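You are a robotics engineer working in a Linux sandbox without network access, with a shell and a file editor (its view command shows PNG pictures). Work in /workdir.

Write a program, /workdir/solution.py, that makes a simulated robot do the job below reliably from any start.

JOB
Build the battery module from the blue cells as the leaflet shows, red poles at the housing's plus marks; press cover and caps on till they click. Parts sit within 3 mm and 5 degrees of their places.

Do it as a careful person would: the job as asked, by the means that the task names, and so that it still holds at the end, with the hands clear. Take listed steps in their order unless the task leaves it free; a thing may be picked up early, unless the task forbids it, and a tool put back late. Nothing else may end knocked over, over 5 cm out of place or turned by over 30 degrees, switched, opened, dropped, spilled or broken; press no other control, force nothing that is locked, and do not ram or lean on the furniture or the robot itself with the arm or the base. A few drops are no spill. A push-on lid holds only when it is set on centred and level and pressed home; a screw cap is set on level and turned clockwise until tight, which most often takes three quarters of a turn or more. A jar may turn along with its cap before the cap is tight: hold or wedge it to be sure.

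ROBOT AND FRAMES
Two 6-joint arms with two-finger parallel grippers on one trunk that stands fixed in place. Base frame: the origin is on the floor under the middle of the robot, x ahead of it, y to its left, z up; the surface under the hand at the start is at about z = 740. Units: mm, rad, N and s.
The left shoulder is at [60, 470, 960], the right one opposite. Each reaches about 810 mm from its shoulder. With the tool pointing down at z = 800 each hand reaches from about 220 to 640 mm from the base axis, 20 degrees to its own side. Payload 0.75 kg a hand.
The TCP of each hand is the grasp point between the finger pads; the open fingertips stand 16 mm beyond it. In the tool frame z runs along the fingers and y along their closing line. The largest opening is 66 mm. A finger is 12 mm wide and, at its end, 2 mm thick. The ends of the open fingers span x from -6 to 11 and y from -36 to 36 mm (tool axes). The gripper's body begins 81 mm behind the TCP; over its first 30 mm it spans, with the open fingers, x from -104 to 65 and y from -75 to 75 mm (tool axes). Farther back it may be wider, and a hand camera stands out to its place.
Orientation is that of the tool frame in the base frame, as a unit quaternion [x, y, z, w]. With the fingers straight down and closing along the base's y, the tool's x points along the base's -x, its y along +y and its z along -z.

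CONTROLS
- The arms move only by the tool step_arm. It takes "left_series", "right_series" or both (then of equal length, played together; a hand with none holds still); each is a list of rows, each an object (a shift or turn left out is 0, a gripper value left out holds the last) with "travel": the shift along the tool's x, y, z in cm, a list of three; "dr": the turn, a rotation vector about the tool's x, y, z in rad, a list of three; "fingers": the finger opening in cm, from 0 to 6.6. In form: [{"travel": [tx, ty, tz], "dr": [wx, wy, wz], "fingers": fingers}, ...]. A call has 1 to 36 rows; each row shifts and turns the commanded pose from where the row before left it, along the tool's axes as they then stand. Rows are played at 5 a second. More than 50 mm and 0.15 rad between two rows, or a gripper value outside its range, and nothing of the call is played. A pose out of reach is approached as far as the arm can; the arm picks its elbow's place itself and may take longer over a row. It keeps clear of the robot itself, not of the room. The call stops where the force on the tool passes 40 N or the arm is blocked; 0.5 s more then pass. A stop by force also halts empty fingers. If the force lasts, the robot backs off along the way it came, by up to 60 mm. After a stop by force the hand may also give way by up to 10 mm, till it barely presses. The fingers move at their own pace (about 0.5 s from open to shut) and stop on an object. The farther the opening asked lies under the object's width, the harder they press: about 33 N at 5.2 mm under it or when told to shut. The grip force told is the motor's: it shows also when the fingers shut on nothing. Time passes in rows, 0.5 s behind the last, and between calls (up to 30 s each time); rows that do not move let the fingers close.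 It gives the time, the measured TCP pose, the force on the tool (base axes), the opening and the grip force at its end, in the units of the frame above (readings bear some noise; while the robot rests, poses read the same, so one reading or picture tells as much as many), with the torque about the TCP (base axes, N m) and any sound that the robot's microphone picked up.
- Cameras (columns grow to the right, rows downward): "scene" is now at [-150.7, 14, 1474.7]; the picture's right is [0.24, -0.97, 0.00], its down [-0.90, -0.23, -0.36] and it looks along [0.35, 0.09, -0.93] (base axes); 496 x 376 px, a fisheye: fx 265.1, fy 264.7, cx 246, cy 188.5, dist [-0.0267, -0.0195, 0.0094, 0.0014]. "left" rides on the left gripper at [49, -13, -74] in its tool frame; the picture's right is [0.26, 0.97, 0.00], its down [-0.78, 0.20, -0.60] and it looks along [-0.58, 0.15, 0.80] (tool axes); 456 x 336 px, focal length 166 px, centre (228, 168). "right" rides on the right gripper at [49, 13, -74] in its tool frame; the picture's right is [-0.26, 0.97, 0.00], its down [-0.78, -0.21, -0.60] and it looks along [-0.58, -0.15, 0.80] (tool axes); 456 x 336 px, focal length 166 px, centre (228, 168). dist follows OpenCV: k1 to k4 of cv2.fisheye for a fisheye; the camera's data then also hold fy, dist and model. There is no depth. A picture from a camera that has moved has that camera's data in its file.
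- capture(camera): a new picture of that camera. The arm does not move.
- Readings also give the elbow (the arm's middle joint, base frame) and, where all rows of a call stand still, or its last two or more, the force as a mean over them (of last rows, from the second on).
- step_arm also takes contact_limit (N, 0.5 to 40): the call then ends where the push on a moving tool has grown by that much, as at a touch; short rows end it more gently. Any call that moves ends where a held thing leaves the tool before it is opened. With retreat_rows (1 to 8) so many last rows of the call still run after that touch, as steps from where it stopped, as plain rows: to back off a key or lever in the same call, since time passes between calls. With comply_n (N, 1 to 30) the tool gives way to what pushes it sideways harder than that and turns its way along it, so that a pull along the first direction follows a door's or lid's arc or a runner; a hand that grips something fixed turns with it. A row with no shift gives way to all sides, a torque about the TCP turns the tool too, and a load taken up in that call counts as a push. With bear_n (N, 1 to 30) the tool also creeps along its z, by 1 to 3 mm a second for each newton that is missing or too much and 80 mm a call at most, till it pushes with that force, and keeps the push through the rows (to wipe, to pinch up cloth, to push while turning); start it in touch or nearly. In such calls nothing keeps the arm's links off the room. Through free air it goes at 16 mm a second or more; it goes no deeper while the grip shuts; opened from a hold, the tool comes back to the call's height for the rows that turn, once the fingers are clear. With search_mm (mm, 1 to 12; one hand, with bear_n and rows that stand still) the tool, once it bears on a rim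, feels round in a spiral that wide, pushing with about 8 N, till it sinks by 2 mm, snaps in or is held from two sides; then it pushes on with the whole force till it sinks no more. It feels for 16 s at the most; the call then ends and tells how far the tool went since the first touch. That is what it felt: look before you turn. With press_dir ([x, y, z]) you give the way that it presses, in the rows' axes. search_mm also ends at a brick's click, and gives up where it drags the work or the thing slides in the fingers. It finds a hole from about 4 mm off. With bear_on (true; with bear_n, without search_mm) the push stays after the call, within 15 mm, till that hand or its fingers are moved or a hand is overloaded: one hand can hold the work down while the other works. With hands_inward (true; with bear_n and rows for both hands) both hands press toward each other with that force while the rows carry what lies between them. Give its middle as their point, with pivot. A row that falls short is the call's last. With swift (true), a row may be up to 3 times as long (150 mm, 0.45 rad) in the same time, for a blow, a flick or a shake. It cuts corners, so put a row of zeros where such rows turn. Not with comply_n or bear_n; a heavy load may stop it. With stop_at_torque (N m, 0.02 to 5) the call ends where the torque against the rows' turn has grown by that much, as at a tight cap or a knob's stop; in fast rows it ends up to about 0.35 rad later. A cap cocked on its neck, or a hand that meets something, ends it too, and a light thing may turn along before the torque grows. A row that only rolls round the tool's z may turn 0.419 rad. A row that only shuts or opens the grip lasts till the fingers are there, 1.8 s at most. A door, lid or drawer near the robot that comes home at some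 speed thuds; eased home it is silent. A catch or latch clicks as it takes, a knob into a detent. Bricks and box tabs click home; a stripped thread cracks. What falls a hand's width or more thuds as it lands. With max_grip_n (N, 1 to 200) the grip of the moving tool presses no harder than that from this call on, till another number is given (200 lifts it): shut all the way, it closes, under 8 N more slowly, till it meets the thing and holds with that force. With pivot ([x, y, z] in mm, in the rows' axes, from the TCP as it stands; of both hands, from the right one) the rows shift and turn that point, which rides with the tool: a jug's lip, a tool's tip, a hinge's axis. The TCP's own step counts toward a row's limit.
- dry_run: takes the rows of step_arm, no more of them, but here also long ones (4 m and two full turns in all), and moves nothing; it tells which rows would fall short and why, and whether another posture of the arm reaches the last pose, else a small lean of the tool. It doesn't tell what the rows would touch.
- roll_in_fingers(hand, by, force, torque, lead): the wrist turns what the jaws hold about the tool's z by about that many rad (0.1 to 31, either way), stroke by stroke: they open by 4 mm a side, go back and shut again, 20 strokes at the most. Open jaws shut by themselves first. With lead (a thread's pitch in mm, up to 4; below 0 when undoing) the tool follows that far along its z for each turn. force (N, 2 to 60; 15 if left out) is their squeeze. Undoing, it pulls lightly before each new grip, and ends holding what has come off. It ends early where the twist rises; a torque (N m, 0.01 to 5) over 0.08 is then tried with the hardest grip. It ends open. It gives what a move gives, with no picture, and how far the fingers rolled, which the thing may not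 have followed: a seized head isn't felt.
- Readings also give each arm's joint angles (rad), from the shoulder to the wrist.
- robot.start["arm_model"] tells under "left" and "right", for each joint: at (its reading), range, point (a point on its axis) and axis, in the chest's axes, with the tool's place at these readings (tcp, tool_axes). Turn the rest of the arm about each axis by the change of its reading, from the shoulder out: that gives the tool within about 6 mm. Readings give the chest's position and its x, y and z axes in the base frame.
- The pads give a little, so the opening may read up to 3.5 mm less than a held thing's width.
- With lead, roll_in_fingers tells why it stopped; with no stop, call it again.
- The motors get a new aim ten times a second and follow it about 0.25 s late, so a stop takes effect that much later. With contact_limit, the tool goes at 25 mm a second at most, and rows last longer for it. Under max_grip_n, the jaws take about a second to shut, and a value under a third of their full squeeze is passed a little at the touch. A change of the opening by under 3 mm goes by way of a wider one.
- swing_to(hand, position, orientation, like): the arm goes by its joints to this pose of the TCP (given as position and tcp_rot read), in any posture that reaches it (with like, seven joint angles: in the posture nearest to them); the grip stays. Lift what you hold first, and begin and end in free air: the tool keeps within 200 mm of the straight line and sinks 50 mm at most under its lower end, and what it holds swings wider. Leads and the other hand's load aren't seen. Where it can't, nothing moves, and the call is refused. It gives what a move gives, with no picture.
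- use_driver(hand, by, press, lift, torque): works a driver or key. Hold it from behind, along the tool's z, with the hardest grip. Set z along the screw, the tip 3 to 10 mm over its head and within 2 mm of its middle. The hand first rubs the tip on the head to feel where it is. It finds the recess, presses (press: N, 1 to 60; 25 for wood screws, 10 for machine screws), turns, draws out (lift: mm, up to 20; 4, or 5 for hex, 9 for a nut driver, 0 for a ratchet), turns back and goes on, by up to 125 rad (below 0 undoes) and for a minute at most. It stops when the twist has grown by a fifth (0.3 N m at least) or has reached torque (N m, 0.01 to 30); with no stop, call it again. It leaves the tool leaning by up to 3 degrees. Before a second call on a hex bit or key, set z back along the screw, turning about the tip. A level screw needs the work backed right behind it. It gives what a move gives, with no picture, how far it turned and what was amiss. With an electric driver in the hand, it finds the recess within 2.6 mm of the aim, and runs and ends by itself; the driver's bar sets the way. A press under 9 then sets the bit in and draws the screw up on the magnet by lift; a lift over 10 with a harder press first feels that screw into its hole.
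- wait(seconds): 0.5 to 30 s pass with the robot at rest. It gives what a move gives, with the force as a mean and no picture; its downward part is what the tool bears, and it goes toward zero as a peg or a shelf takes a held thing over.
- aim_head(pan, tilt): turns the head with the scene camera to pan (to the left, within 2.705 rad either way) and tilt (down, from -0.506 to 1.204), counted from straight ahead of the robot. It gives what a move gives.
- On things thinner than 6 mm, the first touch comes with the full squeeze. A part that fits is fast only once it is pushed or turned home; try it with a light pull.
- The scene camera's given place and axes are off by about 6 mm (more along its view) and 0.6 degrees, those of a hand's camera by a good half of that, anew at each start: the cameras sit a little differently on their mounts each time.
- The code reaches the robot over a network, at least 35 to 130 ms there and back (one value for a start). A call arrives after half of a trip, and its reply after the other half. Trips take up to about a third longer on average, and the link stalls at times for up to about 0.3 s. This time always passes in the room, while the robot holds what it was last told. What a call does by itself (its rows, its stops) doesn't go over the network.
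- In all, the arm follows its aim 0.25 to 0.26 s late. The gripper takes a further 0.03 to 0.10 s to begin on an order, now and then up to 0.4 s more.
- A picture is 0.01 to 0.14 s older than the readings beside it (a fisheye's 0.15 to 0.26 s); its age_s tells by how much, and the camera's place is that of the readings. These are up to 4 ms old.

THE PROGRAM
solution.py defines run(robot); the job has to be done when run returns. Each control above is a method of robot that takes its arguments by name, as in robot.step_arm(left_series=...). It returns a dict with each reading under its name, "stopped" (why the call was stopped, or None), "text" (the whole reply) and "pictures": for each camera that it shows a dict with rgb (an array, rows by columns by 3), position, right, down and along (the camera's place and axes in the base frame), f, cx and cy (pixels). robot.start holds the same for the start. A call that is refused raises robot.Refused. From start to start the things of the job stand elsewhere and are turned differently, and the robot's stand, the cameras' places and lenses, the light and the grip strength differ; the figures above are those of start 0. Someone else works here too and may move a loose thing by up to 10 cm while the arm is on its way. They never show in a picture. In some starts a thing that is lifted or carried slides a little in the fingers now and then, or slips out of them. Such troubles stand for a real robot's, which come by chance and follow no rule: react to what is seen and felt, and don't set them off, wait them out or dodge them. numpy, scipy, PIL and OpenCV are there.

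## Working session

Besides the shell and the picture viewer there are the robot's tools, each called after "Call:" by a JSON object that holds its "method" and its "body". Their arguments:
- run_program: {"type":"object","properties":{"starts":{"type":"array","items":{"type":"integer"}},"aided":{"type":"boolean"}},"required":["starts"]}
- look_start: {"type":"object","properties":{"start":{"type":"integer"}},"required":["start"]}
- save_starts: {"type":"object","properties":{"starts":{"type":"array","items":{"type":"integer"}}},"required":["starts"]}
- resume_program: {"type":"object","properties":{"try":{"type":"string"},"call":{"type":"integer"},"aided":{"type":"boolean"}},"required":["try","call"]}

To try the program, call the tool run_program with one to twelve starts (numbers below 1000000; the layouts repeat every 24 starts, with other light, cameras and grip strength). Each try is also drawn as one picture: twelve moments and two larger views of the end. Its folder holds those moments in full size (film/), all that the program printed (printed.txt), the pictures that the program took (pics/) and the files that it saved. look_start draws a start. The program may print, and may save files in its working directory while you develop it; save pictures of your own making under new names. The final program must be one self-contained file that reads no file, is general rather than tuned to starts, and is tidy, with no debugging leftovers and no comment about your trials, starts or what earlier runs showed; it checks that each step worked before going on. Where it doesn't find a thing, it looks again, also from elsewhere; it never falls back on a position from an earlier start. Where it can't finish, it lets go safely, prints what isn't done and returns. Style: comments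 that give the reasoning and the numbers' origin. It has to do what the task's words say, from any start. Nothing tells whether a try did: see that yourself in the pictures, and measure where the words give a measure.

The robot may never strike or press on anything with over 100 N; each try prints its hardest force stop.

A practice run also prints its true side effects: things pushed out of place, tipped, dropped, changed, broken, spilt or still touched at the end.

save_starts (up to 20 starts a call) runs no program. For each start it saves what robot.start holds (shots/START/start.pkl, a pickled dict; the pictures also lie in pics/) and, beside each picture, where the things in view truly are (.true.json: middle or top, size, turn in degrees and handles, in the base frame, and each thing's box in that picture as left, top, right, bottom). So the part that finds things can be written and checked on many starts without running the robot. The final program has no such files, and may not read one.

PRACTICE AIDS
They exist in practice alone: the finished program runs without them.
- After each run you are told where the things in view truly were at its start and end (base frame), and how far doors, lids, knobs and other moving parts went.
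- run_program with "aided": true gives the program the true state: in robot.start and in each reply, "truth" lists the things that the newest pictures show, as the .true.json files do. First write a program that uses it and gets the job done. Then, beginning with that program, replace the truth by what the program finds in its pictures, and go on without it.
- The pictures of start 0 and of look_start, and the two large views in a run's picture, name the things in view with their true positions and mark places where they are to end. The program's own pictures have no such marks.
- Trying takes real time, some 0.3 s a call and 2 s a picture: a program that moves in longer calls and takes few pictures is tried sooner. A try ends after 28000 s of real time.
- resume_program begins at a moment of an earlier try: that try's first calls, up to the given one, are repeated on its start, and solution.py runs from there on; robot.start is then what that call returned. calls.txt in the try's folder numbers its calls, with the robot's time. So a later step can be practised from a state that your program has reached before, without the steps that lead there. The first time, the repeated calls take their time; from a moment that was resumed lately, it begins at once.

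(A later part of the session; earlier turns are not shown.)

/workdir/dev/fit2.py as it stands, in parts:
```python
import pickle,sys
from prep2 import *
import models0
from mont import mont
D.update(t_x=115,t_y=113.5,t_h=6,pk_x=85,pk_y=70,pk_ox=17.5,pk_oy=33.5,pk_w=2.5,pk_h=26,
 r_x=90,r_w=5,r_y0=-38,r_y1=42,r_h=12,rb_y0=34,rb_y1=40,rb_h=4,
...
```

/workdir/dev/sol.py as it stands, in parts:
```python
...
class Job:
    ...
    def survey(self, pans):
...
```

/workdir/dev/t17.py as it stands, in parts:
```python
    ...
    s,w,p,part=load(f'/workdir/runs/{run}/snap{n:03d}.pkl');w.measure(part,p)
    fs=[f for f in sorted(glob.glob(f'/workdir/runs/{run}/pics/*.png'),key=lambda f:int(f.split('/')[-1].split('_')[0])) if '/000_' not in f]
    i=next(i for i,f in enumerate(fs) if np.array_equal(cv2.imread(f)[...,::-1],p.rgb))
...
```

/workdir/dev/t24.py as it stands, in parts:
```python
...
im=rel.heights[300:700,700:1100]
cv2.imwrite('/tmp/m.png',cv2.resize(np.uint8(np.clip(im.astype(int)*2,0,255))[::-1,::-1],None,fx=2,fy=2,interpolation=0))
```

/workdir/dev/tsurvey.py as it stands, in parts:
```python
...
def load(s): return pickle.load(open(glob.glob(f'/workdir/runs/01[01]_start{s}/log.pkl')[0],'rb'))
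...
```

Call:
{"method": "run_program", "body": {"starts": [240,242,244,246,248,250,252,254,256,258,260,262]}}

```text
start 240: the program ran to its end; ended at 805 s after 344 calls; force stops 0; side effects: none; picture: runs/023_start240/film.png
truly, at the start (base frame, mm): blue cell middle [395.0, 269.0, 794.0], turned -140.0 degrees; blue cell middle [400.0, 365.0, 797.0], turned 28.0 degrees; blue cell middle [345.0, 490.0, 797.0], turned 90.0 degrees; blue cell middle [529.0, 227.0, 791.0], turned -114.0 degrees; blue cell middle [485.0, 405.0, 797.0], turned 90.0 degrees; blue cell middle [637.0, 462.0, 791.0], turned -175.0 degrees; busbar carrier middle [474.0, -289.0, 760.0], turned -9.0 degrees; copper strap middle [419.0, -342.0, 745.0], turned -74.0 degrees; copper strap middle [450.0, -103.0, 745.0], turned -71.0 degrees; copper strap middle [295.0, 60.0, 745.0], turned 172.0 degrees; copper strap middle [291.0, 20.0, 745.0], turned 158.0 degrees; copper strap middle [320.0, 233.0, 745.0], turned -69.0 degrees; silver strap middle [347.0, -30.0, 745.0], turned -95.0 degrees; silver strap middle [580.0, 55.0, 745.0], turned 95.0 degrees; busbar cover middle [274.0, -326.0, 748.0], turned 98.0 degrees; red pole cap middle [524.0, 114.0, 750.0], turned 73.0 degrees
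truly, at the end (base frame, mm): blue cell middle [436.0, 25.0, 801.0], turned 90.0 degrees; blue cell middle [435.0, 115.0, 801.0], turned -90.0 degrees; blue cell middle [435.0, 176.0, 801.0], turned -90.0 degrees; blue cell middle [435.0, 55.0, 801.0], turned -90.0 degrees; blue cell middle [435.0, 145.0, 801.0], turned 90.0 degrees; blue cell middle [435.0, 86.0, 801.0], turned 90.0 degrees; busbar carrier middle [435.0, 101.0, 849.0], turned -89.0 degrees; silver strap middle [419.0, 190.0, 850.0], turned 94.0 degrees; busbar cover middle [435.0, 101.0, 852.0], turned 91.0 degrees; red pole cap middle [417.0, 206.0, 857.0], turned 111.0 degrees; mica strip middle [290.0, 815.0, 751.0], turned -89.0 degrees; mica strip middle [375.0, 815.0, 751.0], turned -90.0 degrees
Setback: stopped in row 7 (left hand): the held thing left the tool; the commanded pose is now the measured one
Setback: the carrier does not sit in its place
Setback: something is in the way of the left hand
The module is built.

start 242: the program ran to its end; ended at 991 s after 414 calls; force stops 0; side effects: none; picture: runs/023_start242/film.png
truly, at the start (base frame, mm): blue cell middle [395.0, 170.0, 797.0], turned -90.0 degrees; blue cell middle [395.0, 255.0, 797.0], turned -90.0 degrees; blue cell middle [410.0, 433.0, 753.0], turned 72.0 degrees; blue cell middle [637.0, 221.0, 791.0], turned 44.0 degrees; blue cell middle [535.0, 255.0, 797.0], turned 90.0 degrees; blue cell middle [642.0, 327.0, 753.0], turned 16.0 degrees; busbar carrier middle [346.0, -142.0, 751.0], turned -92.0 degrees; copper strap middle [345.0, -441.0, 745.0], turned 105.0 degrees; copper strap middle [555.0, -190.0, 745.0], turned 67.0 degrees; copper strap middle [634.0, -376.0,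 745.0], turned 76.0 degrees; copper strap middle [387.0, -165.0, 745.0], turned -170.0 degrees; copper strap middle [339.0, -12.0, 745.0], turned 49.0 degrees; silver strap middle [480.0, -206.0, 745.0], turned -159.0 degrees; silver strap middle [391.0, -103.0, 745.0], turned -67.0 degrees; busbar cover middle [490.0, -377.0, 748.0], turned -79.0 degrees; red pole cap middle [276.0, -231.0, 750.0], turned -84.0 degrees
truly, at the end (base frame, mm): blue cell middle [486.0, 26.0, 801.0], turned -91.0 degrees; blue cell middle [485.0, -34.0, 801.0], turned -90.0 degrees; blue cell middle [485.0, -4.0, 801.0], turned 90.0 degrees; blue cell middle [485.0, -64.0, 801.0], turned 90.0 degrees; blue cell middle [486.0, -94.0, 801.0], turned -90.0 degrees; blue cell middle [485.0, -125.0, 801.0], turned 90.0 degrees; busbar carrier middle [485.0, -49.0, 849.0], turned -90.0 degrees; copper strap middle [501.0, -50.0, 850.0], turned 89.0 degrees; busbar cover middle [485.0, -49.0, 852.0], turned -90.0 degrees; mica strip middle [340.0, 665.0, 751.0], turned -89.0 degrees; mica strip middle [425.0, 665.0, 751.0], turned -90.0 degrees; end block middle [340.0, 840.0, 756.0], turned -90.0 degrees
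Setback: stopped in row 7 (left hand): the held thing left the tool; the commanded pose is now the measured one
Setback: the cell lies otherwise than was thought
Setback: the fingers don't get down to the copper strap
The module is built.

start 244: the program ran to its end; ended at 847 s after 350 calls; force stops 0; side effects: none; picture: runs/023_start244/film.png
truly, at the start (base frame, mm): blue cell middle [345.0, 220.0, 797.0], turned -90.0 degrees; blue cell middle [360.0, 270.0, 797.0], turned -99.0 degrees; blue cell middle [407.0, 456.0, 791.0], turned 139.0 degrees; blue cell middle [485.0, 220.0, 797.0], turned -90.0 degrees; blue cell middle [586.0, 285.0, 791.0], turned 51.0 degrees; blue cell middle [581.0, 416.0, 791.0], turned -33.0 degrees; busbar carrier middle [411.0, -397.0, 756.0], turned 178.0 degrees; copper strap middle [252.0, -353.0, 745.0], turned 70.0 degrees; copper strap middle [303.0, -153.0, 745.0], turned 42.0 degrees; copper strap middle [308.0, -248.0, 745.0], turned 111.0 degrees; copper strap middle [332.0, -79.0, 745.0], turned -141.0 degrees; copper strap middle [264.0, -54.0, 745.0], turned -78.0 degrees; silver strap middle [318.0, 123.0, 745.0], turned 149.0 degrees; silver strap middle [324.0, 17.0, 745.0], turned -16.0 degrees; busbar cover middle [395.0, -254.0, 748.0], turned 88.0 degrees; red pole cap middle [557.0, -112.0, 750.0], turned 30.0 degrees
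truly, at the end (base frame, mm): blue cell middle [435.0, -15.0, 801.0], turned 91.0 degrees; blue cell middle [436.0, 45.0, 801.0], turned 90.0 degrees; blue cell middle [436.0, 74.0, 801.0], turned -90.0 degrees; blue cell middle [435.0, -45.0, 801.0], turned -90.0 degrees; blue cell middle [435.0, 15.0, 801.0], turned -90.0 degrees; blue cell middle [435.0, -76.0, 801.0], turned 90.0 degrees; busbar carrier middle [434.0, 0.0, 849.0], turned -90.0 degrees; copper strap middle [418.0, -31.0, 850.0], turned -91.0 degrees; copper strap middle [451.0, -61.0, 850.0], turned -90.0 degrees; silver strap middle [419.0, -90.0, 850.0], turned 89.0 degrees; busbar cover middle [434.0, 0.0, 852.0], turned -90.0 degrees; red pole cap middle [419.0, 105.0, 857.0], turned 36.0 degrees; mica strip middle [290.0, 715.0, 751.0], turned -89.0 degrees; mica strip middle [375.0, 715.0, 751.0], turned -90.0 degrees; mica strip middle [460.0, 715.0, 751.0], turned -89.0 degrees
Setback: the copper strap does not sit in its place
The module is built.

start 246: the program ran to its end; ended at 900 s after 373 calls; force stops 0; side effects: none; picture: runs/023_start246/film.png
truly, at the start (base frame, mm): blue cell middle [331.0, 211.0, 791.0], turned 58.0 degrees; blue cell middle [283.0, 392.0, 753.0], turned 20.0 degrees; blue cell middle [536.0, 527.0, 791.0], turned -100.0 degrees; blue cell middle [502.0, 214.0, 797.0], turned -143.0 degrees; blue cell middle [459.0, 289.0, 797.0], turned -92.0 degrees; blue cell middle [613.0, 419.0, 791.0], turned -80.0 degrees; busbar carrier middle [595.0, -54.0, 756.0], turned 95.0 degrees; copper strap middle [409.0, -269.0, 745.0], turned -155.0 degrees; copper strap middle [517.0, -386.0, 745.0], turned 70.0 degrees; copper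 strap middle [414.0, -195.0, 745.0], turned -105.0 degrees; copper strap middle [371.0, 19.0, 745.0], turned 53.0 degrees; copper strap middle [340.0, -226.0, 745.0], turned -49.0 degrees; silver strap middle [310.0, 72.0, 745.0], turned -102.0 degrees; silver strap middle [376.0, -92.0, 745.0], turned -15.0 degrees; busbar cover middle [502.0, -211.0, 748.0], turned 92.0 degrees; red pole cap middle [733.0, 331.0, 750.0], turned 67.0 degrees
truly, at the end (base frame, mm): blue cell middle [485.0, 125.0, 801.0], turned -90.0 degrees; blue cell middle [485.0, -25.0, 801.0], turned 90.0 degrees; blue cell middle [485.0, 65.0, 801.0], turned -90.0 degrees; blue cell middle [485.0, 95.0, 801.0], turned 90.0 degrees; blue cell middle [485.0, 35.0, 801.0], turned 90.0 degrees; blue cell middle [485.0, 5.0, 801.0], turned -90.0 degrees; busbar carrier middle [486.0, 51.0, 849.0], turned -90.0 degrees; copper strap middle [501.0, 110.0, 850.0], turned -90.0 degrees; silver strap middle [469.0, 140.0, 850.0], turned -91.0 degrees; busbar cover middle [486.0, 51.0, 852.0], turned 90.0 degrees; red pole cap middle [469.0, 156.0, 857.0], turned 1.0 degrees; black pole cap middle [470.0, -54.0, 857.0], turned 12.0 degrees; mica strip middle [340.0, 765.0, 751.0], turned -89.0 degrees; mica strip middle [425.0, 765.0, 751.0], turned -90.0 degrees
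Setback: stopped in row 7 (right hand): the held thing left the tool; the commanded pose is now the measured one
Setback: the carrier doesn't sit in the hand as it should
Setback: stopped in row 12 (left hand): the held thing left the tool; the commanded pose is now the measured one
The module is built.

start 248: the program ran to its end; ended at 1460 s after 552 calls; force stops 0; side effects: none; picture: runs/023_start248/film.png
truly, at the start (base frame, mm): blue cell middle [325.0, 216.0, 791.0], turned 25.0 degrees; blue cell middle [445.0, 396.0, 797.0], turned 66.0 degrees; blue cell middle [396.0, 532.0, 791.0], turned 118.0 degrees; blue cell middle [608.0, 154.0, 791.0], turned -89.0 degrees; blue cell middle [559.0, 391.0, 797.0], turned 72.0 degrees; blue cell middle [614.0, 460.0, 791.0], turned 21.0 degrees; busbar carrier middle [331.0, -33.0, 749.0], turned 89.0 degrees; copper strap middle [383.0, -207.0, 745.0], turned 1.0 degrees; copper strap middle [388.0, -23.0, 745.0], turned 59.0 degrees; copper strap middle [561.0, -230.0, 745.0], turned 167.0 degrees; copper strap middle [372.0, -279.0, 745.0], turned -62.0 degrees; silver strap middle [317.0, -196.0, 745.0], turned -166.0 degrees; silver strap middle [414.0, -386.0, 745.0], turned -43.0 degrees; busbar cover middle [467.0, -197.0, 748.0], turned -85.0 degrees; red pole cap middle [329.0, 112.0, 750.0], turned -124.0 degrees; black pole cap middle [628.0, 206.0, 750.0], turned -49.0 degrees
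truly, at the end (base frame, mm): blue cell middle [485.0, 94.0, 801.0], turned 90.0 degrees; blue cell middle [485.0, 4.0, 801.0], turned -90.0 degrees; blue cell middle [485.0, 34.0, 801.0], turned 90.0 degrees; blue cell middle [485.0, -26.0, 801.0], turned 90.0 degrees; blue cell middle [485.0, 64.0, 801.0], turned -90.0 degrees; blue cell middle [485.0, 124.0, 801.0], turned -90.0 degrees; busbar carrier middle [486.0, 49.0, 849.0], turned -90.0 degrees; busbar cover middle [486.0, 49.0, 852.0], turned -90.0 degrees; black pole cap middle [470.0, -56.0, 857.0], turned -104.0 degrees; mica strip middle [340.0, 765.0, 751.0], turned -89.0 degrees; mica strip middle [425.0, 765.0, 751.0], turned -89.0 degrees
Setback: something is in the way of the left hand
Setback: stopped in row 7 (left hand): the held thing left the tool; the commanded pose is now the measured one
Setback: stopped in row 7 (left hand): the held thing left the tool; the commanded pose is now the measured one
Setback: the black cap does not go into its place
Setback: the black cap is not where it was
Setback: the black cap can't be built in as it is held
Setback: the fingers shut to 0.0 mm, not on the black cap
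Setback: the black cap lies otherwise than was thought
Setback: the fingers shut to 0.0 mm, not on the black cap
Setback: the black cap is not where it was
Setback: the black cap does not go into its place
The module is built.

start 250: the program ran to its end; ended at 1035 s after 442 calls; force stops 0; side effects: none; picture: runs/023_start250/film.png
truly, at the start (base frame, mm): blue cell middle [428.0, 253.0, 797.0], turned -84.0 degrees; blue cell middle [515.0, 298.0, 797.0], turned 110.0 degrees; blue cell middle [453.0, 501.0, 791.0], turned 156.0 degrees; blue cell middle [687.0, 192.0, 753.0], turned -171.0 degrees; blue cell middle [684.0, 297.0, 791.0], turned 176.0 degrees; blue cell middle [598.0, 479.0, 753.0], turned -79.0 degrees; busbar carrier middle [398.0, -275.0, 749.0], turned -162.0 degrees; copper strap middle [434.0, -450.0, 745.0], turned -41.0 degrees; copper strap middle [403.0, -74.0, 745.0], turned -88.0 degrees; copper strap middle [451.0, -96.0, 745.0], turned -73.0 degrees; copper strap middle [588.0, -248.0, 745.0], turned 22.0 degrees; copper strap middle [373.0, -408.0, 745.0], turned 88.0 degrees; silver strap middle [551.0, -187.0, 745.0], turned 85.0 degrees; silver strap middle [444.0, -325.0, 745.0], turned 95.0 degrees; busbar cover middle [663.0, -98.0, 748.0], turned 85.0 degrees; red pole cap middle [411.0, 24.0, 750.0], turned -144.0 degrees
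truly, at the end (base frame, mm): blue cell middle [535.0, -45.0, 801.0], turned -90.0 degrees; blue cell middle [536.0, 45.0, 801.0], turned 90.0 degrees; blue cell middle [536.0, 75.0, 801.0], turned -90.0 degrees; blue cell middle [535.0, -75.0, 801.0], turned 90.0 degrees; blue cell middle [535.0, -15.0, 801.0], turned 90.0 degrees; blue cell middle [535.0, 15.0, 801.0], turned -90.0 degrees; busbar carrier middle [535.0, 1.0, 849.0], turned -90.0 degrees; busbar cover middle [535.0, 1.0, 852.0], turned 90.0 degrees; black pole cap middle [519.0, -104.0, 857.0], turned -8.0 degrees; mica strip middle [390.0, 715.0, 751.0], turned -89.0 degrees; mica strip middle [475.0, 715.0, 751.0], turned -90.0 degrees
Setback: the carrier does not sit in its place
The module is built.

start 252: the program ran to its end; ended at 953 s after 380 calls; force stops 0; side effects: none; picture: runs/023_start252/film.png
truly, at the start (base frame, mm): blue cell middle [371.0, 114.0, 794.0], turned -159.0 degrees; blue cell middle [321.0, 264.0, 794.0], turned -73.0 degrees; blue cell middle [414.0, 292.0, 797.0], turned 103.0 degrees; blue cell middle [535.0, 170.0, 797.0], turned -90.0 degrees; blue cell middle [535.0, 255.0, 797.0], turned 90.0 degrees; blue cell middle [528.0, 303.0, 797.0], turned -82.0 degrees; busbar carrier middle [541.0, -327.0, 761.0], turned 90.0 degrees; copper strap middle [401.0, -463.0, 745.0], turned 134.0 degrees; copper strap middle [633.0, -224.0, 745.0], turned -100.0 degrees; copper strap middle [608.0, -163.0, 745.0], turned -6.0 degrees; copper strap middle [504.0, -329.0, 745.0], turned -54.0 degrees; copper strap middle [457.0, -512.0, 745.0], turned -133.0 degrees; silver strap middle [367.0, 40.0, 745.0], turned -171.0 degrees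; silver strap middle [374.0, -91.0, 745.0], turned -66.0 degrees; busbar cover middle [388.0, -302.0, 748.0], turned -107.0 degrees; red pole cap middle [397.0, -6.0, 750.0], turned -85.0 degrees
truly, at the end (base frame, mm): blue cell middle [485.0, 25.0, 801.0], turned -90.0 degrees; blue cell middle [485.0, -95.0, 801.0], turned -90.0 degrees; blue cell middle [485.0, -35.0, 801.0], turned -90.0 degrees; blue cell middle [485.0, -125.0, 801.0], turned 90.0 degrees; blue cell middle [485.0, -5.0, 801.0], turned 90.0 degrees; blue cell middle [485.0, -65.0, 801.0], turned 90.0 degrees; busbar carrier middle [484.0, -51.0, 849.0], turned -90.0 degrees; silver strap middle [470.0, -140.0, 850.0], turned 89.0 degrees; busbar cover middle [484.0, -51.0, 852.0], turned 90.0 degrees; black pole cap middle [469.0, -156.0, 857.0], turned -82.0 degrees; mica strip middle [340.0, 665.0, 751.0], turned -89.0 degrees; mica strip middle [425.0, 665.0, 751.0], turned -90.0 degrees; end block middle [340.0, 840.0, 756.0], turned -90.0 degrees; mica strip middle [510.0, 665.0, 751.0], turned -89.0 degrees
Setback: the fingers don't get down to the cell
Setback: the silver strap is not where it was
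The module is built.

start 254: the program ran to its end; ended at 1158 s after 440 calls; force stops 0; side effects: none; picture: runs/023_start254/film.png
truly, at the start (base frame, mm): blue cell middle [345.0, 220.0, 797.0], turned -90.0 degrees; blue cell middle [415.0, 269.0, 797.0], turned -21.0 degrees; blue cell middle [416.0, 376.0, 797.0], turned -118.0 degrees; blue cell middle [540.0, 141.0, 791.0], turned 167.0 degrees; blue cell middle [487.0, 262.0, 797.0], turned 75.0 degrees; blue cell middle [619.0, 255.0, 791.0], turned 155.0 degrees; busbar carrier middle [424.0, -445.0, 749.0], turned 5.0 degrees; copper strap middle [313.0, 13.0, 745.0], turned 7.0 degrees; copper strap middle [299.0, -245.0, 745.0], turned -177.0 degrees; copper strap middle [686.0, -308.0, 745.0], turned -65.0 degrees; copper strap middle [277.0, -187.0, 745.0], turned -32.0 degrees; copper strap middle [350.0, -47.0, 745.0], turned -97.0 degrees; silver strap middle [271.0, 91.0, 745.0], turned 93.0 degrees; busbar cover middle [476.0, -245.0, 748.0], turned -16.0 degrees; red pole cap middle [335.0, -159.0, 750.0], turned 131.0 degrees; black pole cap middle [257.0, -48.0, 750.0], turned 117.0 degrees
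truly, at the end (base frame, mm): blue cell middle [435.0, -45.0, 801.0], turned -90.0 degrees; blue cell middle [435.0, -15.0, 801.0], turned 90.0 degrees; blue cell middle [435.0, 15.0, 801.0], turned -90.0 degrees; blue cell middle [435.0, 45.0, 801.0], turned 90.0 degrees; blue cell middle [435.0, 75.0, 801.0], turned -90.0 degrees; blue cell middle [436.0, -75.0, 801.0], turned 90.0 degrees; busbar carrier middle [434.0, -1.0, 849.0], turned -90.0 degrees; copper strap middle [451.0, 60.0, 850.0], turned -91.0 degrees; silver strap middle [419.0, 89.0, 850.0], turned -89.0 degrees; busbar cover middle [434.0, -1.0, 852.0], turned 90.0 degrees; red pole cap middle [418.0, 104.0, 857.0], turned 99.0 degrees; black pole cap middle [418.0, -106.0, 857.0], turned 53.0 degrees; mica strip middle [290.0, 715.0, 751.0], turned -89.0 degrees; mica strip middle [375.0, 715.0, 751.0], turned -90.0 degrees; mica strip middle [460.0, 715.0, 751.0], turned -89.0 degrees
Setback: the cell does not sit in its place
Setback: the copper strap is not where it was
Setback: stopped in row 27 (right hand): the held thing left the tool; the commanded pose is now the measured one
Setback: the cover lies otherwise than was thought
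Setback: the cover is not where it was
Setback: the cover lies otherwise than was thought
Setback: the cover did not stay where it was put
The module is built.

start 256: the program ran to its end; ended at 920 s after 373 calls; force stops 0; side effects: none; picture: runs/023_start256/film.png
truly, at the start (base frame, mm): blue cell middle [298.0, 98.0, 791.0], turned -171.0 degrees; blue cell middle [252.0, 287.0, 791.0], turned -155.0 degrees; blue cell middle [258.0, 465.0, 791.0], turned -12.0 degrees; blue cell middle [468.0, 205.0, 783.0], turned -91.0 degrees; blue cell middle [485.0, 355.0, 797.0], turned 90.0 degrees; blue cell middle [485.0, 440.0, 797.0], turned -90.0 degrees; busbar carrier middle [502.0, -215.0, 758.0], turned -93.0 degrees; copper strap middle [352.0, -203.0, 745.0], turned 115.0 degrees; copper strap middle [394.0, -428.0, 745.0], turned -111.0 degrees; copper strap middle [252.0, -300.0, 745.0], turned 15.0 degrees; copper strap middle [271.0, -114.0, 745.0], turned 135.0 degrees; silver strap middle [552.0, 110.0, 745.0], turned -163.0 degrees; busbar cover middle [425.0, -240.0, 748.0], turned -90.0 degrees; black pole cap middle [309.0, -20.0, 750.0], turned -67.0 degrees; module housing middle [435.0, 49.0, 793.0], turned -90.0 degrees
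truly, at the end (base frame, mm): blue cell middle [435.0, 124.0, 801.0], turned -90.0 degrees; blue cell middle [435.0, 65.0, 801.0], turned -90.0 degrees; blue cell middle [435.0, 34.0, 801.0], turned 90.0 degrees; blue cell middle [435.0, -25.0, 801.0], turned 90.0 degrees; blue cell middle [435.0, 4.0, 801.0], turned -89.0 degrees; blue cell middle [435.0, 95.0, 801.0], turned 90.0 degrees; busbar carrier middle [436.0, 49.0, 849.0], turned -90.0 degrees; silver strap middle [419.0, 140.0, 850.0], turned 90.0 degrees; busbar cover middle [436.0, 49.0, 852.0], turned -90.0 degrees; red pole cap middle [420.0, 154.0, 857.0], turned -79.0 degrees; mica strip middle [290.0, 765.0, 751.0], turned -89.0 degrees; mica strip middle [375.0, 765.0, 751.0], turned -90.0 degrees
Setback: the carrier does not sit in its place
Setback: the black cap is not where it was
The module is built.

start 258: the program ran to its end; ended at 944 s after 404 calls; force stops 0; side effects: none; picture: runs/023_start258/film.png
truly, at the start (base frame, mm): blue cell middle [475.0, 212.0, 797.0], turned -142.0 degrees; blue cell middle [395.0, 255.0, 797.0], turned -90.0 degrees; blue cell middle [298.0, 270.0, 753.0], turned 126.0 degrees; blue cell middle [577.0, 206.0, 797.0], turned 60.0 degrees; blue cell middle [479.0, 297.0, 797.0], turned -71.0 degrees; blue cell middle [659.0, 300.0, 791.0], turned -166.0 degrees; busbar carrier middle [607.0, -336.0, 761.0], turned 86.0 degrees; copper strap middle [612.0, -37.0, 745.0], turned 91.0 degrees; copper strap middle [445.0, -220.0, 745.0], turned -177.0 degrees; copper strap middle [370.0, -14.0, 745.0], turned 41.0 degrees; copper strap middle [376.0, 86.0, 745.0], turned 82.0 degrees; copper strap middle [511.0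, -222.0, 745.0], turned 23.0 degrees; silver strap middle [314.0, -25.0, 745.0], turned 89.0 degrees; silver strap middle [453.0, -498.0, 745.0], turned 116.0 degrees; busbar cover middle [466.0, -341.0, 748.0], turned -90.0 degrees; red pole cap middle [601.0, -130.0, 750.0], turned -30.0 degrees
truly, at the end (base frame, mm): blue cell middle [486.0, 25.0, 801.0], turned -90.0 degrees; blue cell middle [486.0, -95.0, 801.0], turned -90.0 degrees; blue cell middle [485.0, -125.0, 801.0], turned 90.0 degrees; blue cell middle [485.0, -65.0, 801.0], turned 90.0 degrees; blue cell middle [485.0, -35.0, 801.0], turned -90.0 degrees; blue cell middle [485.0, -5.0, 801.0], turned 90.0 degrees; busbar carrier middle [485.0, -51.0, 849.0], turned -90.0 degrees; busbar cover middle [485.0, -51.0, 852.0], turned -90.0 degrees; black pole cap middle [470.0, -156.0, 857.0], turned 34.0 degrees; mica strip middle [340.0, 665.0, 751.0], turned -89.0 degrees; mica strip middle [425.0, 665.0, 751.0], turned -90.0 degrees; end block middle [340.0, 840.0, 756.0], turned -90.0 degrees; mica strip middle [510.0, 665.0, 751.0], turned -89.0 degrees
Setback: something is in the way of the left hand
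Setback: stopped in row 7 (left hand): the held thing left the tool; the commanded pose is now the measured one
Setback: the cell lies otherwise than was thought
The module is built.

start 260: the program ran to its end; ended at 886 s after 368 calls; force stops 0; side effects: none; picture: runs/023_start260/film.png
truly, at the start (base frame, mm): blue cell middle [345.0, 320.0, 797.0], turned -90.0 degrees; blue cell middle [268.0, 438.0, 791.0], turned -178.0 degrees; blue cell middle [341.0, 581.0, 791.0], turned -139.0 degrees; blue cell middle [587.0, 297.0, 753.0], turned 168.0 degrees; blue cell middle [594.0, 387.0, 791.0], turned 89.0 degrees; blue cell middle [522.0, 592.0, 791.0], turned -96.0 degrees; busbar carrier middle [361.0, -351.0, 749.0], turned -3.0 degrees; copper strap middle [482.0, -72.0, 745.0], turned 18.0 degrees; copper strap middle [261.0, -165.0, 745.0], turned 178.0 degrees; copper strap middle [507.0, -236.0, 745.0], turned 135.0 degrees; copper strap middle [272.0, -17.0, 745.0], turned -142.0 degrees; copper strap middle [339.0, 184.0, 745.0], turned 121.0 degrees; silver strap middle [534.0, 45.0, 745.0], turned -158.0 degrees; silver strap middle [268.0, 201.0, 745.0], turned 161.0 degrees; busbar cover middle [372.0, -208.0, 748.0], turned -72.0 degrees; red pole cap middle [324.0, -76.0, 750.0], turned 123.0 degrees
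truly, at the end (base frame, mm): blue cell middle [435.0, 84.0, 801.0], turned 90.0 degrees; blue cell middle [436.0, 55.0, 801.0], turned -90.0 degrees; blue cell middle [436.0, 145.0, 801.0], turned 90.0 degrees; blue cell middle [436.0, 24.0, 801.0], turned 90.0 degrees; blue cell middle [436.0, 115.0, 801.0], turned -90.0 degrees; blue cell middle [436.0, 175.0, 801.0], turned -90.0 degrees; busbar carrier middle [435.0, 100.0, 849.0], turned -90.0 degrees; silver strap middle [420.0, 190.0, 850.0], turned 92.0 degrees; silver strap middle [420.0, 10.0, 850.0], turned -90.0 degrees; busbar cover middle [435.0, 100.0, 852.0], turned -89.0 degrees; red pole cap middle [418.0, 205.0, 857.0], turned 74.0 degrees; black pole cap middle [419.0, -5.0, 857.0], turned -17.0 degrees; mica strip middle [290.0, 815.0, 751.0], turned -89.0 degrees; mica strip middle [375.0, 815.0, 751.0], turned -90.0 degrees
Setback: the carrier lies otherwise than was thought
Setback: the carrier lies otherwise than was thought
The module is built.

start 262: the program ran to its end; ended at 857 s after 378 calls; force stops 0; side effects: none; picture: runs/023_start262/film.png
truly, at the start (base frame, mm): blue cell middle [468.0, 111.0, 793.0], turned 130.0 degrees; blue cell middle [301.0, 187.0, 791.0], turned -88.0 degrees; blue cell middle [274.0, 293.0, 753.0], turned 7.0 degrees; blue cell middle [569.0, 112.0, 794.0], turned -10.0 degrees; blue cell middle [566.0, 200.0, 797.0], turned -90.0 degrees; blue cell middle [535.0, 340.0, 797.0], turned -90.0 degrees; busbar carrier middle [312.0, -345.0, 749.0], turned -82.0 degrees; copper strap middle [632.0, -77.0, 745.0], turned 36.0 degrees; copper strap middle [403.0, -501.0, 745.0], turned -69.0 degrees; copper strap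 middle [544.0, -310.0, 745.0], turned -59.0 degrees; copper strap middle [363.0, -79.0, 745.0], turned -83.0 degrees; copper strap middle [347.0, -5.0, 745.0], turned 29.0 degrees; silver strap middle [331.0, -152.0, 745.0], turned -33.0 degrees; silver strap middle [384.0, -350.0, 745.0], turned -81.0 degrees; busbar cover middle [467.0, -300.0, 748.0], turned -82.0 degrees; red pole cap middle [412.0, -8.0, 750.0], turned 28.0 degrees
truly, at the end (base frame, mm): blue cell middle [486.0, -64.0, 801.0], turned 90.0 degrees; blue cell middle [486.0, 26.0, 801.0], turned -90.0 degrees; blue cell middle [486.0, -124.0, 801.0], turned 90.0 degrees; blue cell middle [486.0, -4.0, 801.0], turned 90.0 degrees; blue cell middle [486.0, -94.0, 801.0], turned -90.0 degrees; blue cell middle [486.0, -34.0, 801.0], turned -90.0 degrees; busbar carrier middle [485.0, -49.0, 849.0], turned -90.0 degrees; copper strap middle [502.0, 11.0, 850.0], turned -92.0 degrees; silver strap middle [471.0, 42.0, 850.0], turned 91.0 degrees; busbar cover middle [485.0, -49.0, 852.0], turned -91.0 degrees; red pole cap middle [470.0, 56.0, 857.0], turned -71.0 degrees; black pole cap middle [469.0, -154.0, 857.0], turned -17.0 degrees; mica strip middle [340.0, 665.0, 751.0], turned -89.0 degrees; mica strip middle [425.0, 665.0, 751.0], turned -90.0 degrees; end block middle [340.0, 840.0, 756.0], turned -90.0 degrees; mica strip middle [510.0, 665.0, 751.0], turned -89.0 degrees
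The module is built.
```

```bash
cd /workdir; cp solution.py /workdir/dev/good_023.py; cp -r src /tmp/src_023; ls runs/023_start248 runs/023_start248/film | head -40; ls runs/023_start248/pics | wc -l; du -sh runs; df -h . | tail -1
```

```text
runs/023_start248:
calls.txt
film
film.png
pics
printed.txt
solution.py

runs/023_start248/film:
00_0s.png
01_36s.png
02_84s.png
03_164s.png
04_240s.png
05_346s.png
06_439s.png
07_616s.png
08_850s.png
09_1060s.png
10_1261s.png
11_1460s.png
374
7.4G	runs
/dev/vda        252G   10G   72G  13% /
```

View /workdir/runs/023_start248/film.png

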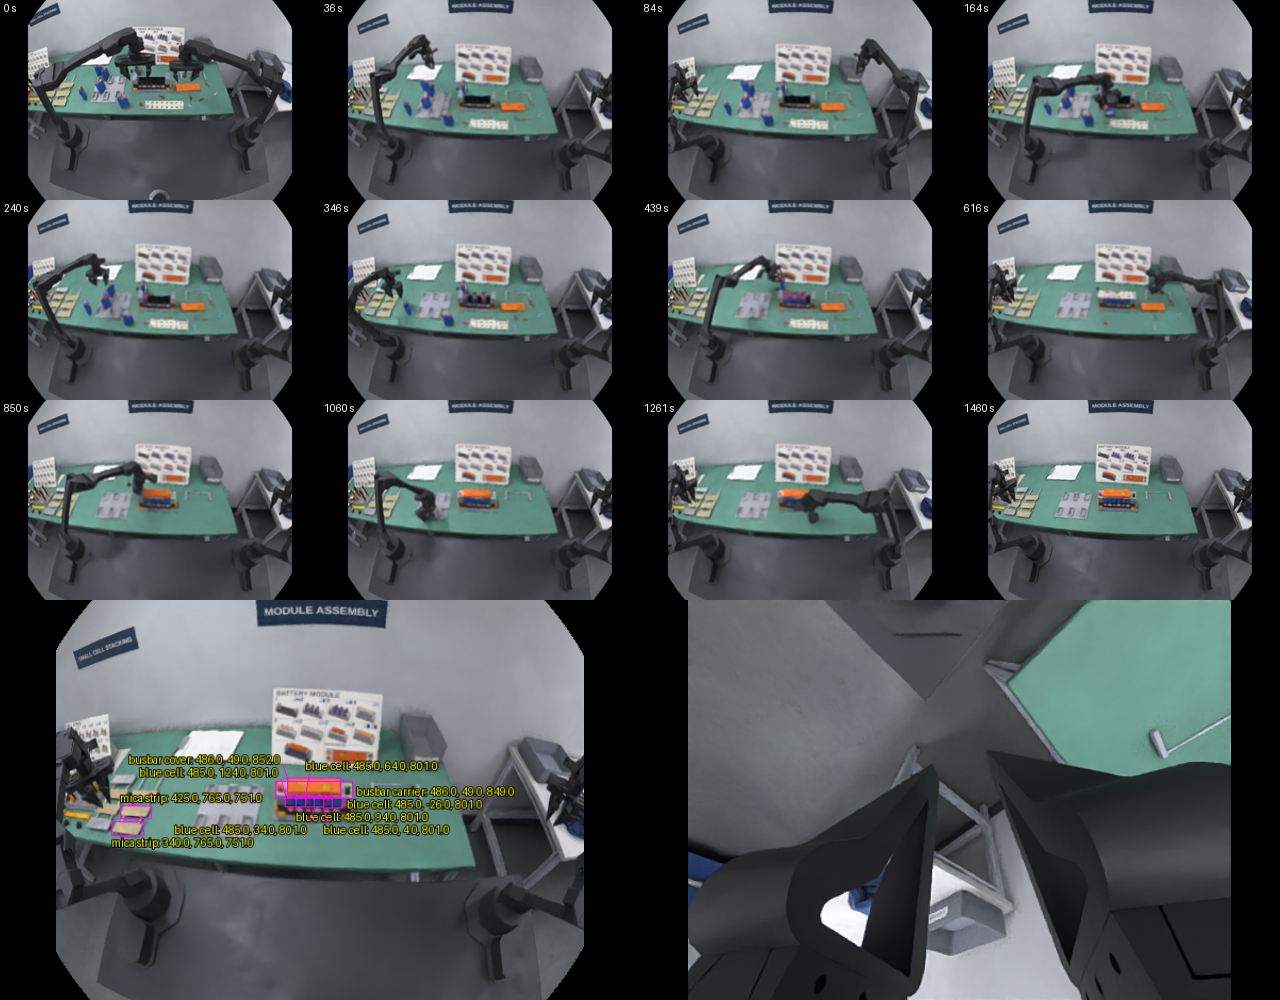

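```bash
cd /workdir; ls runs/023_start248/pics | tail -6; tail -12 runs/023_start248/calls.txt | cut -c1-200; grep -c . runs/023_start248/calls.txt; grep -i -E "snap|heard" runs/023_start248/calls.txt | head; cat runs/023_start248/pics/$(ls runs/023_start248/pics | grep json | tail -1) | head -c 600
```

```text
596_right.json
596_right.png
599_right.json
599_right.png
605_right.json
605_right.png
541 1428.3 s step_arm
542 1428.4 s capture
543 1434.4 s step_arm
544 1439.4 s step_arm
545 1439.4 s capture
546 1442.7 s step_arm
547 1446.4 s step_arm
548 1450.2 s step_arm
549 1451.2 s step_arm
550 1453.2 s step_arm
551 1453.2 s capture
552 1459.9 s step_arm
552
{"position": [467.8, -158.8, 922.0], "right": [-0.959, 0.1413, 0.2459], "down": [0.2306, -0.1155, 0.9661], "along": [0.165, 0.9832, 0.0781], "f": 165.6, "cx": 228.0, "cy": 168.0, "age_s": 0.098}
```

```bash
cd /workdir; ls shots | tr '\n' ' '; cat > dev/verify.py <<'E'
# verify.py RUN : close-ups of the bare straps and of both caps, from the pictures that each try took
import sys,glob,json,cv2,numpy as np,os
def housing(s):
    for d in glob.glob('/workdir/shots/*'):
        if int(os.path.basename(d))%24==s%24:
            for f in glob.glob(d+'/**/*.true.json',recursive=True):
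                j=json.load(open(f));j=j if isinstance(j,list) else j.get('things',j.get('truth'))
                for t in j:
                    if t['name']=='module housing': return np.array(t['centre'][:2])
def top(f,h):
    c=json.load(open(f[:-3]+'json'));im=cv2.imread(f)
    y,x=np.meshgrid(np.arange(150,-150,-.7),np.arange(55,-55,-.7));P=np.stack([x+h[0],y+h[1],x*0+846],-1)-c['position']
    q=P@np.array([c['right'],c['down'],c['along']]).T;u=(q[...,:2]/np.maximum(q[...,2:],1)*c['f']+(c['cx'],c['cy'])).astype(np.float32)
    ok=(u[...,0]>0)&(u[...,0]<456)&(u[...,1]>0)&(u[...,1]<225)&(q[...,2]>5)
    return cv2.remap(im,u,None,cv2.INTER_CUBIC),ok,im,c
rows=[]
for d in sorted(glob.glob(f'/workdir/runs/{sys.argv[1]}_start*'))[slice(*eval(sys.argv[2])) if len(sys.argv)>2 else slice(None)]:
    s=int(d.split('start')[1]);h=housing(s);fs=[f for f in sorted(glob.glob(d+'/pics/*.png'),key=lambda f:int(os.path.basename(f).split('_')[0])) if 'scene' not in f]
    info=[]
    for f in fs[-220:]:
        c=json.load(open(f[:-3]+'json'));p=np.array(c['position'])
        if np.hypot(*(p[:2]-h))>260: continue
        t,ok,im,c=top(f,h);b,g,r=np.moveaxis(t.astype(float),-1,0);org=(r>1.35*g)&(g>1.15*b)&(r>100)
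        m=np.zeros_like(ok);m[40:118,100:330]=1
        look=p+np.array(c['along'])*(846-p[2])/min(c['along'][2],-.05)
        info.append((f,(org&m).sum()/m.sum(),(ok&m).sum()/m.sum(),p,im))
    first=next(i for i in range(len(info)) if info[i][1]>.33 and all(x[1]>.2 or x[2]<.5 for x in info[i:i+3]))
    bare=[x for x in info[:first] if x[1]<.22 and x[2]>.5][-2:]
    cov=[x for x in info[first:] if x[1]>.15]
    red=[x for x in cov if x[3][1]>h[1]][-1:] or cov[-2:-1]
    row=np.hstack([x[4][:250] for x in bare+red+cov[-1:]]);cv2.putText(row,str(s),(5,25),0,.9,(0,255,255),2);rows.append(row)
cv2.imwrite('/tmp/m.png',np.vstack(rows))
E
python3 dev/verify.py 023 0,6
```

```text
0 1 10 11 12 13 14 15 16 17 18 19 2 20 21 22 23 24 25 3 4 48 5 6 7 8 9 Traceback (most recent call last):
  File "/workdir/dev/verify.py", line 22, in <module>
    if np.hypot(*(p[:2]-h))>260: continue
                  ~~~~~^~
TypeError: unsupported operand type(s) for -: 'float' and 'NoneType'
```

View /tmp/m.png

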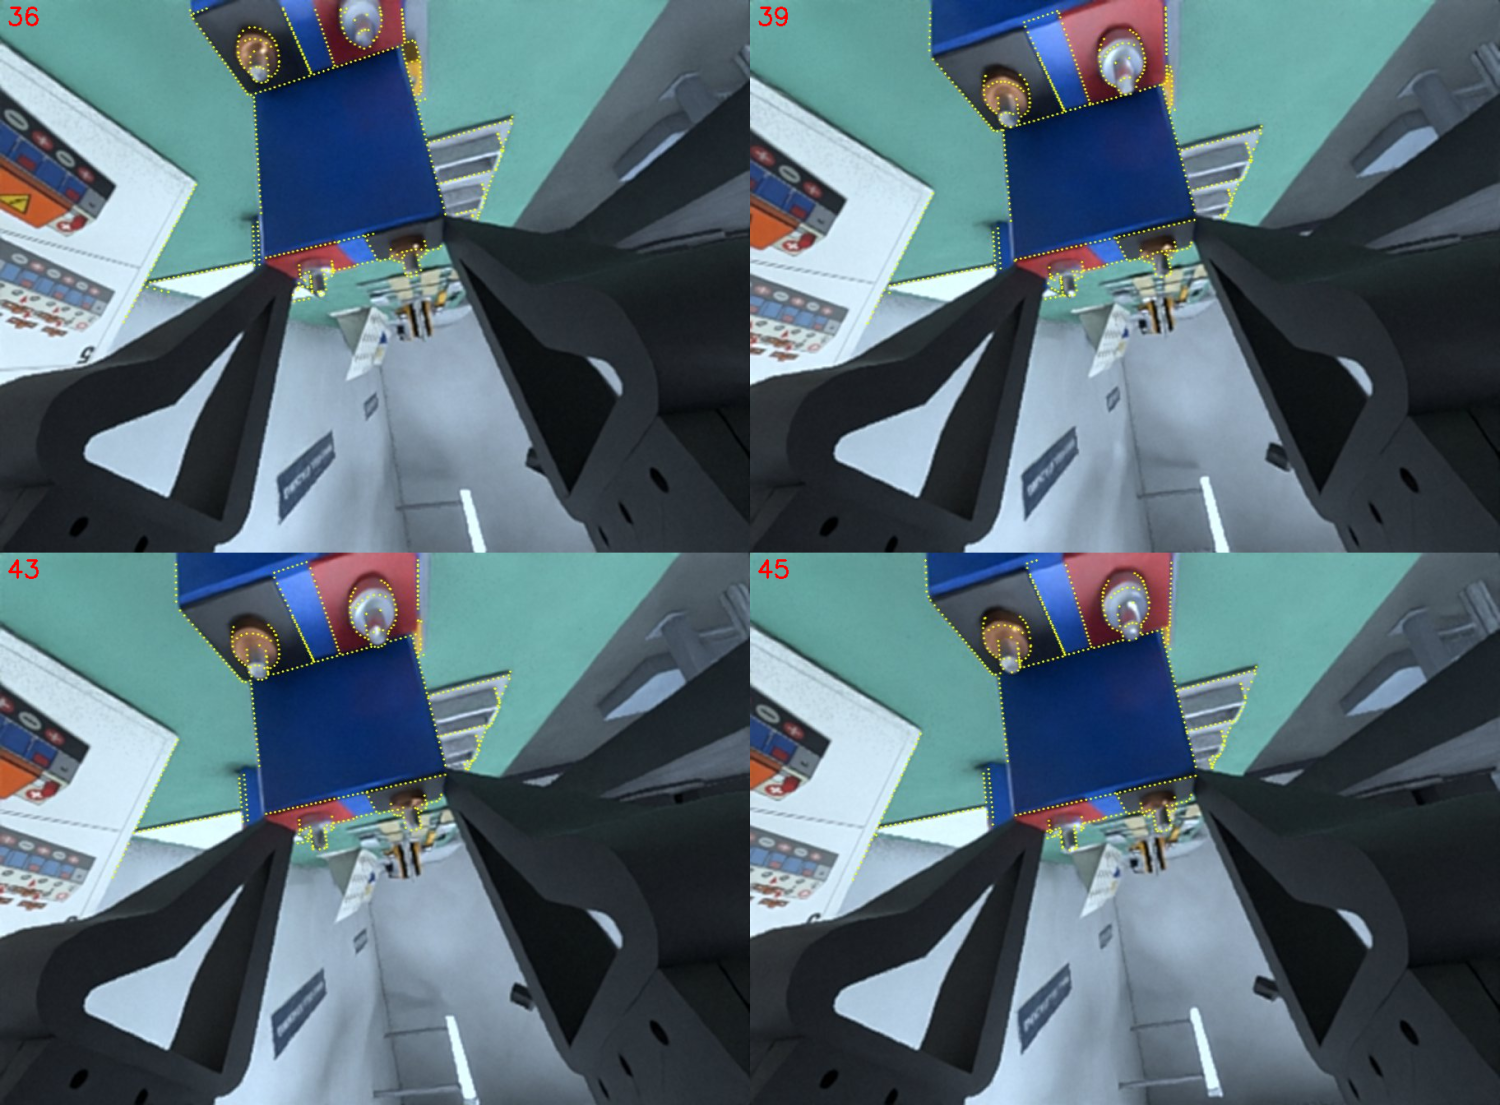

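```bash
cd /workdir; python3 - <<'E'
s=open('dev/verify.py').read()
a=s.index('def housing');b=s.index('def top')
s=s[:a]+'''import pickle
def housing(s):
    for f in sorted(glob.glob('/workdir/runs/0*_start*/survey.pkl'))[::-1]:
        if int(f.split('start')[1].split('/')[0])%24==s%24: return pickle.load(open(f,'rb'))['things'][0][1][:2,3]
'''+s[b:]
open('dev/verify.py','w').write(s)
E
rm /tmp/m.png; python3 dev/verify.py 023 0,6
```

```text
(no output)
```

View /tmp/m.png

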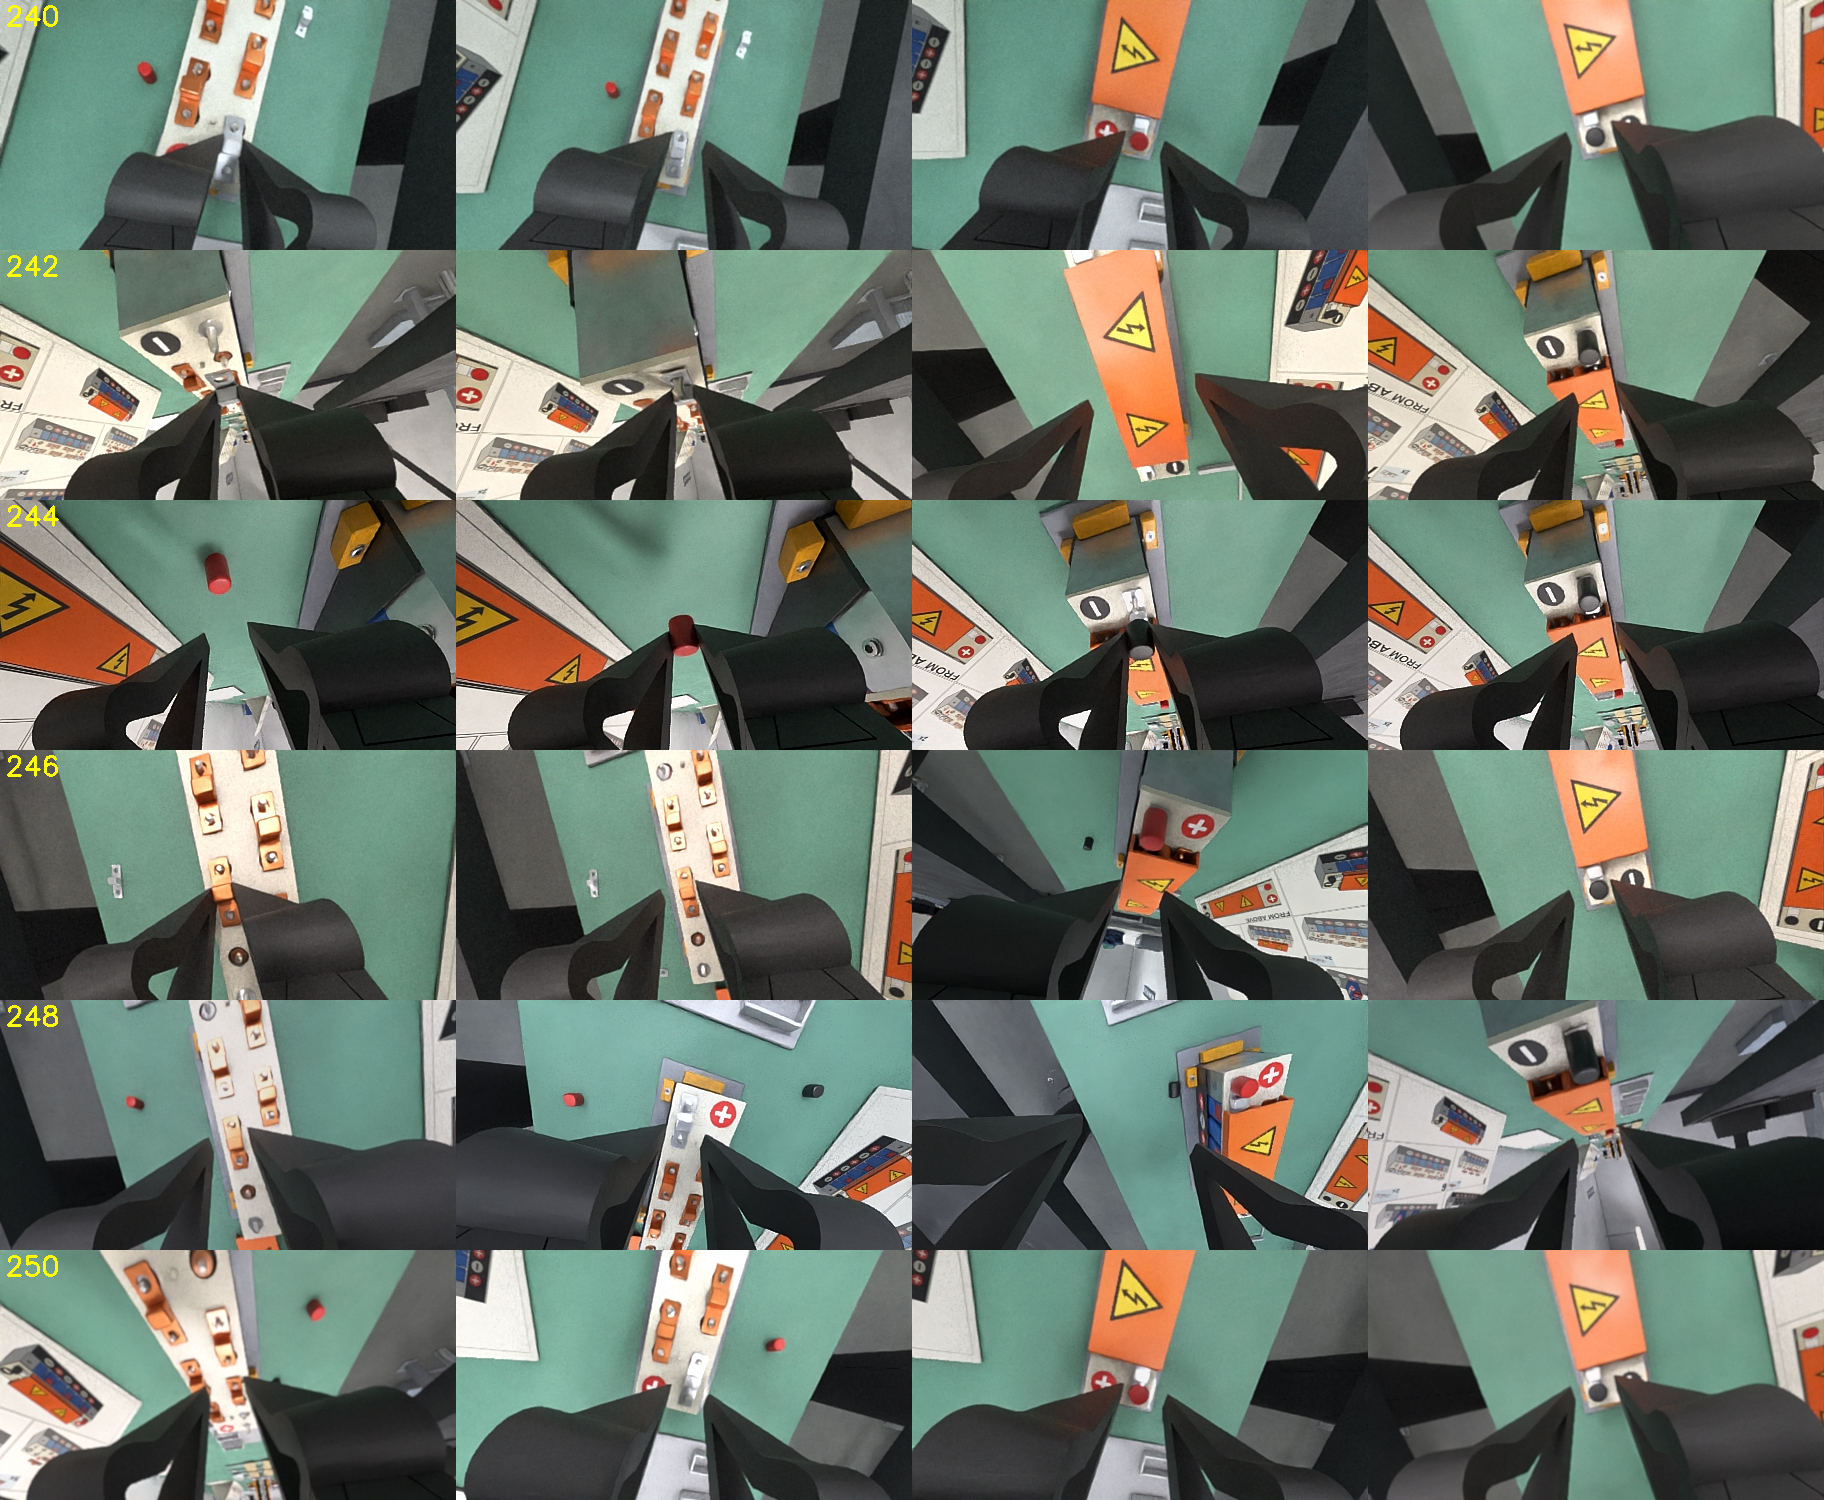

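```bash
cd /workdir; rm /tmp/m.png; python3 dev/verify.py 023 6,12
```

```text
(no output)
```

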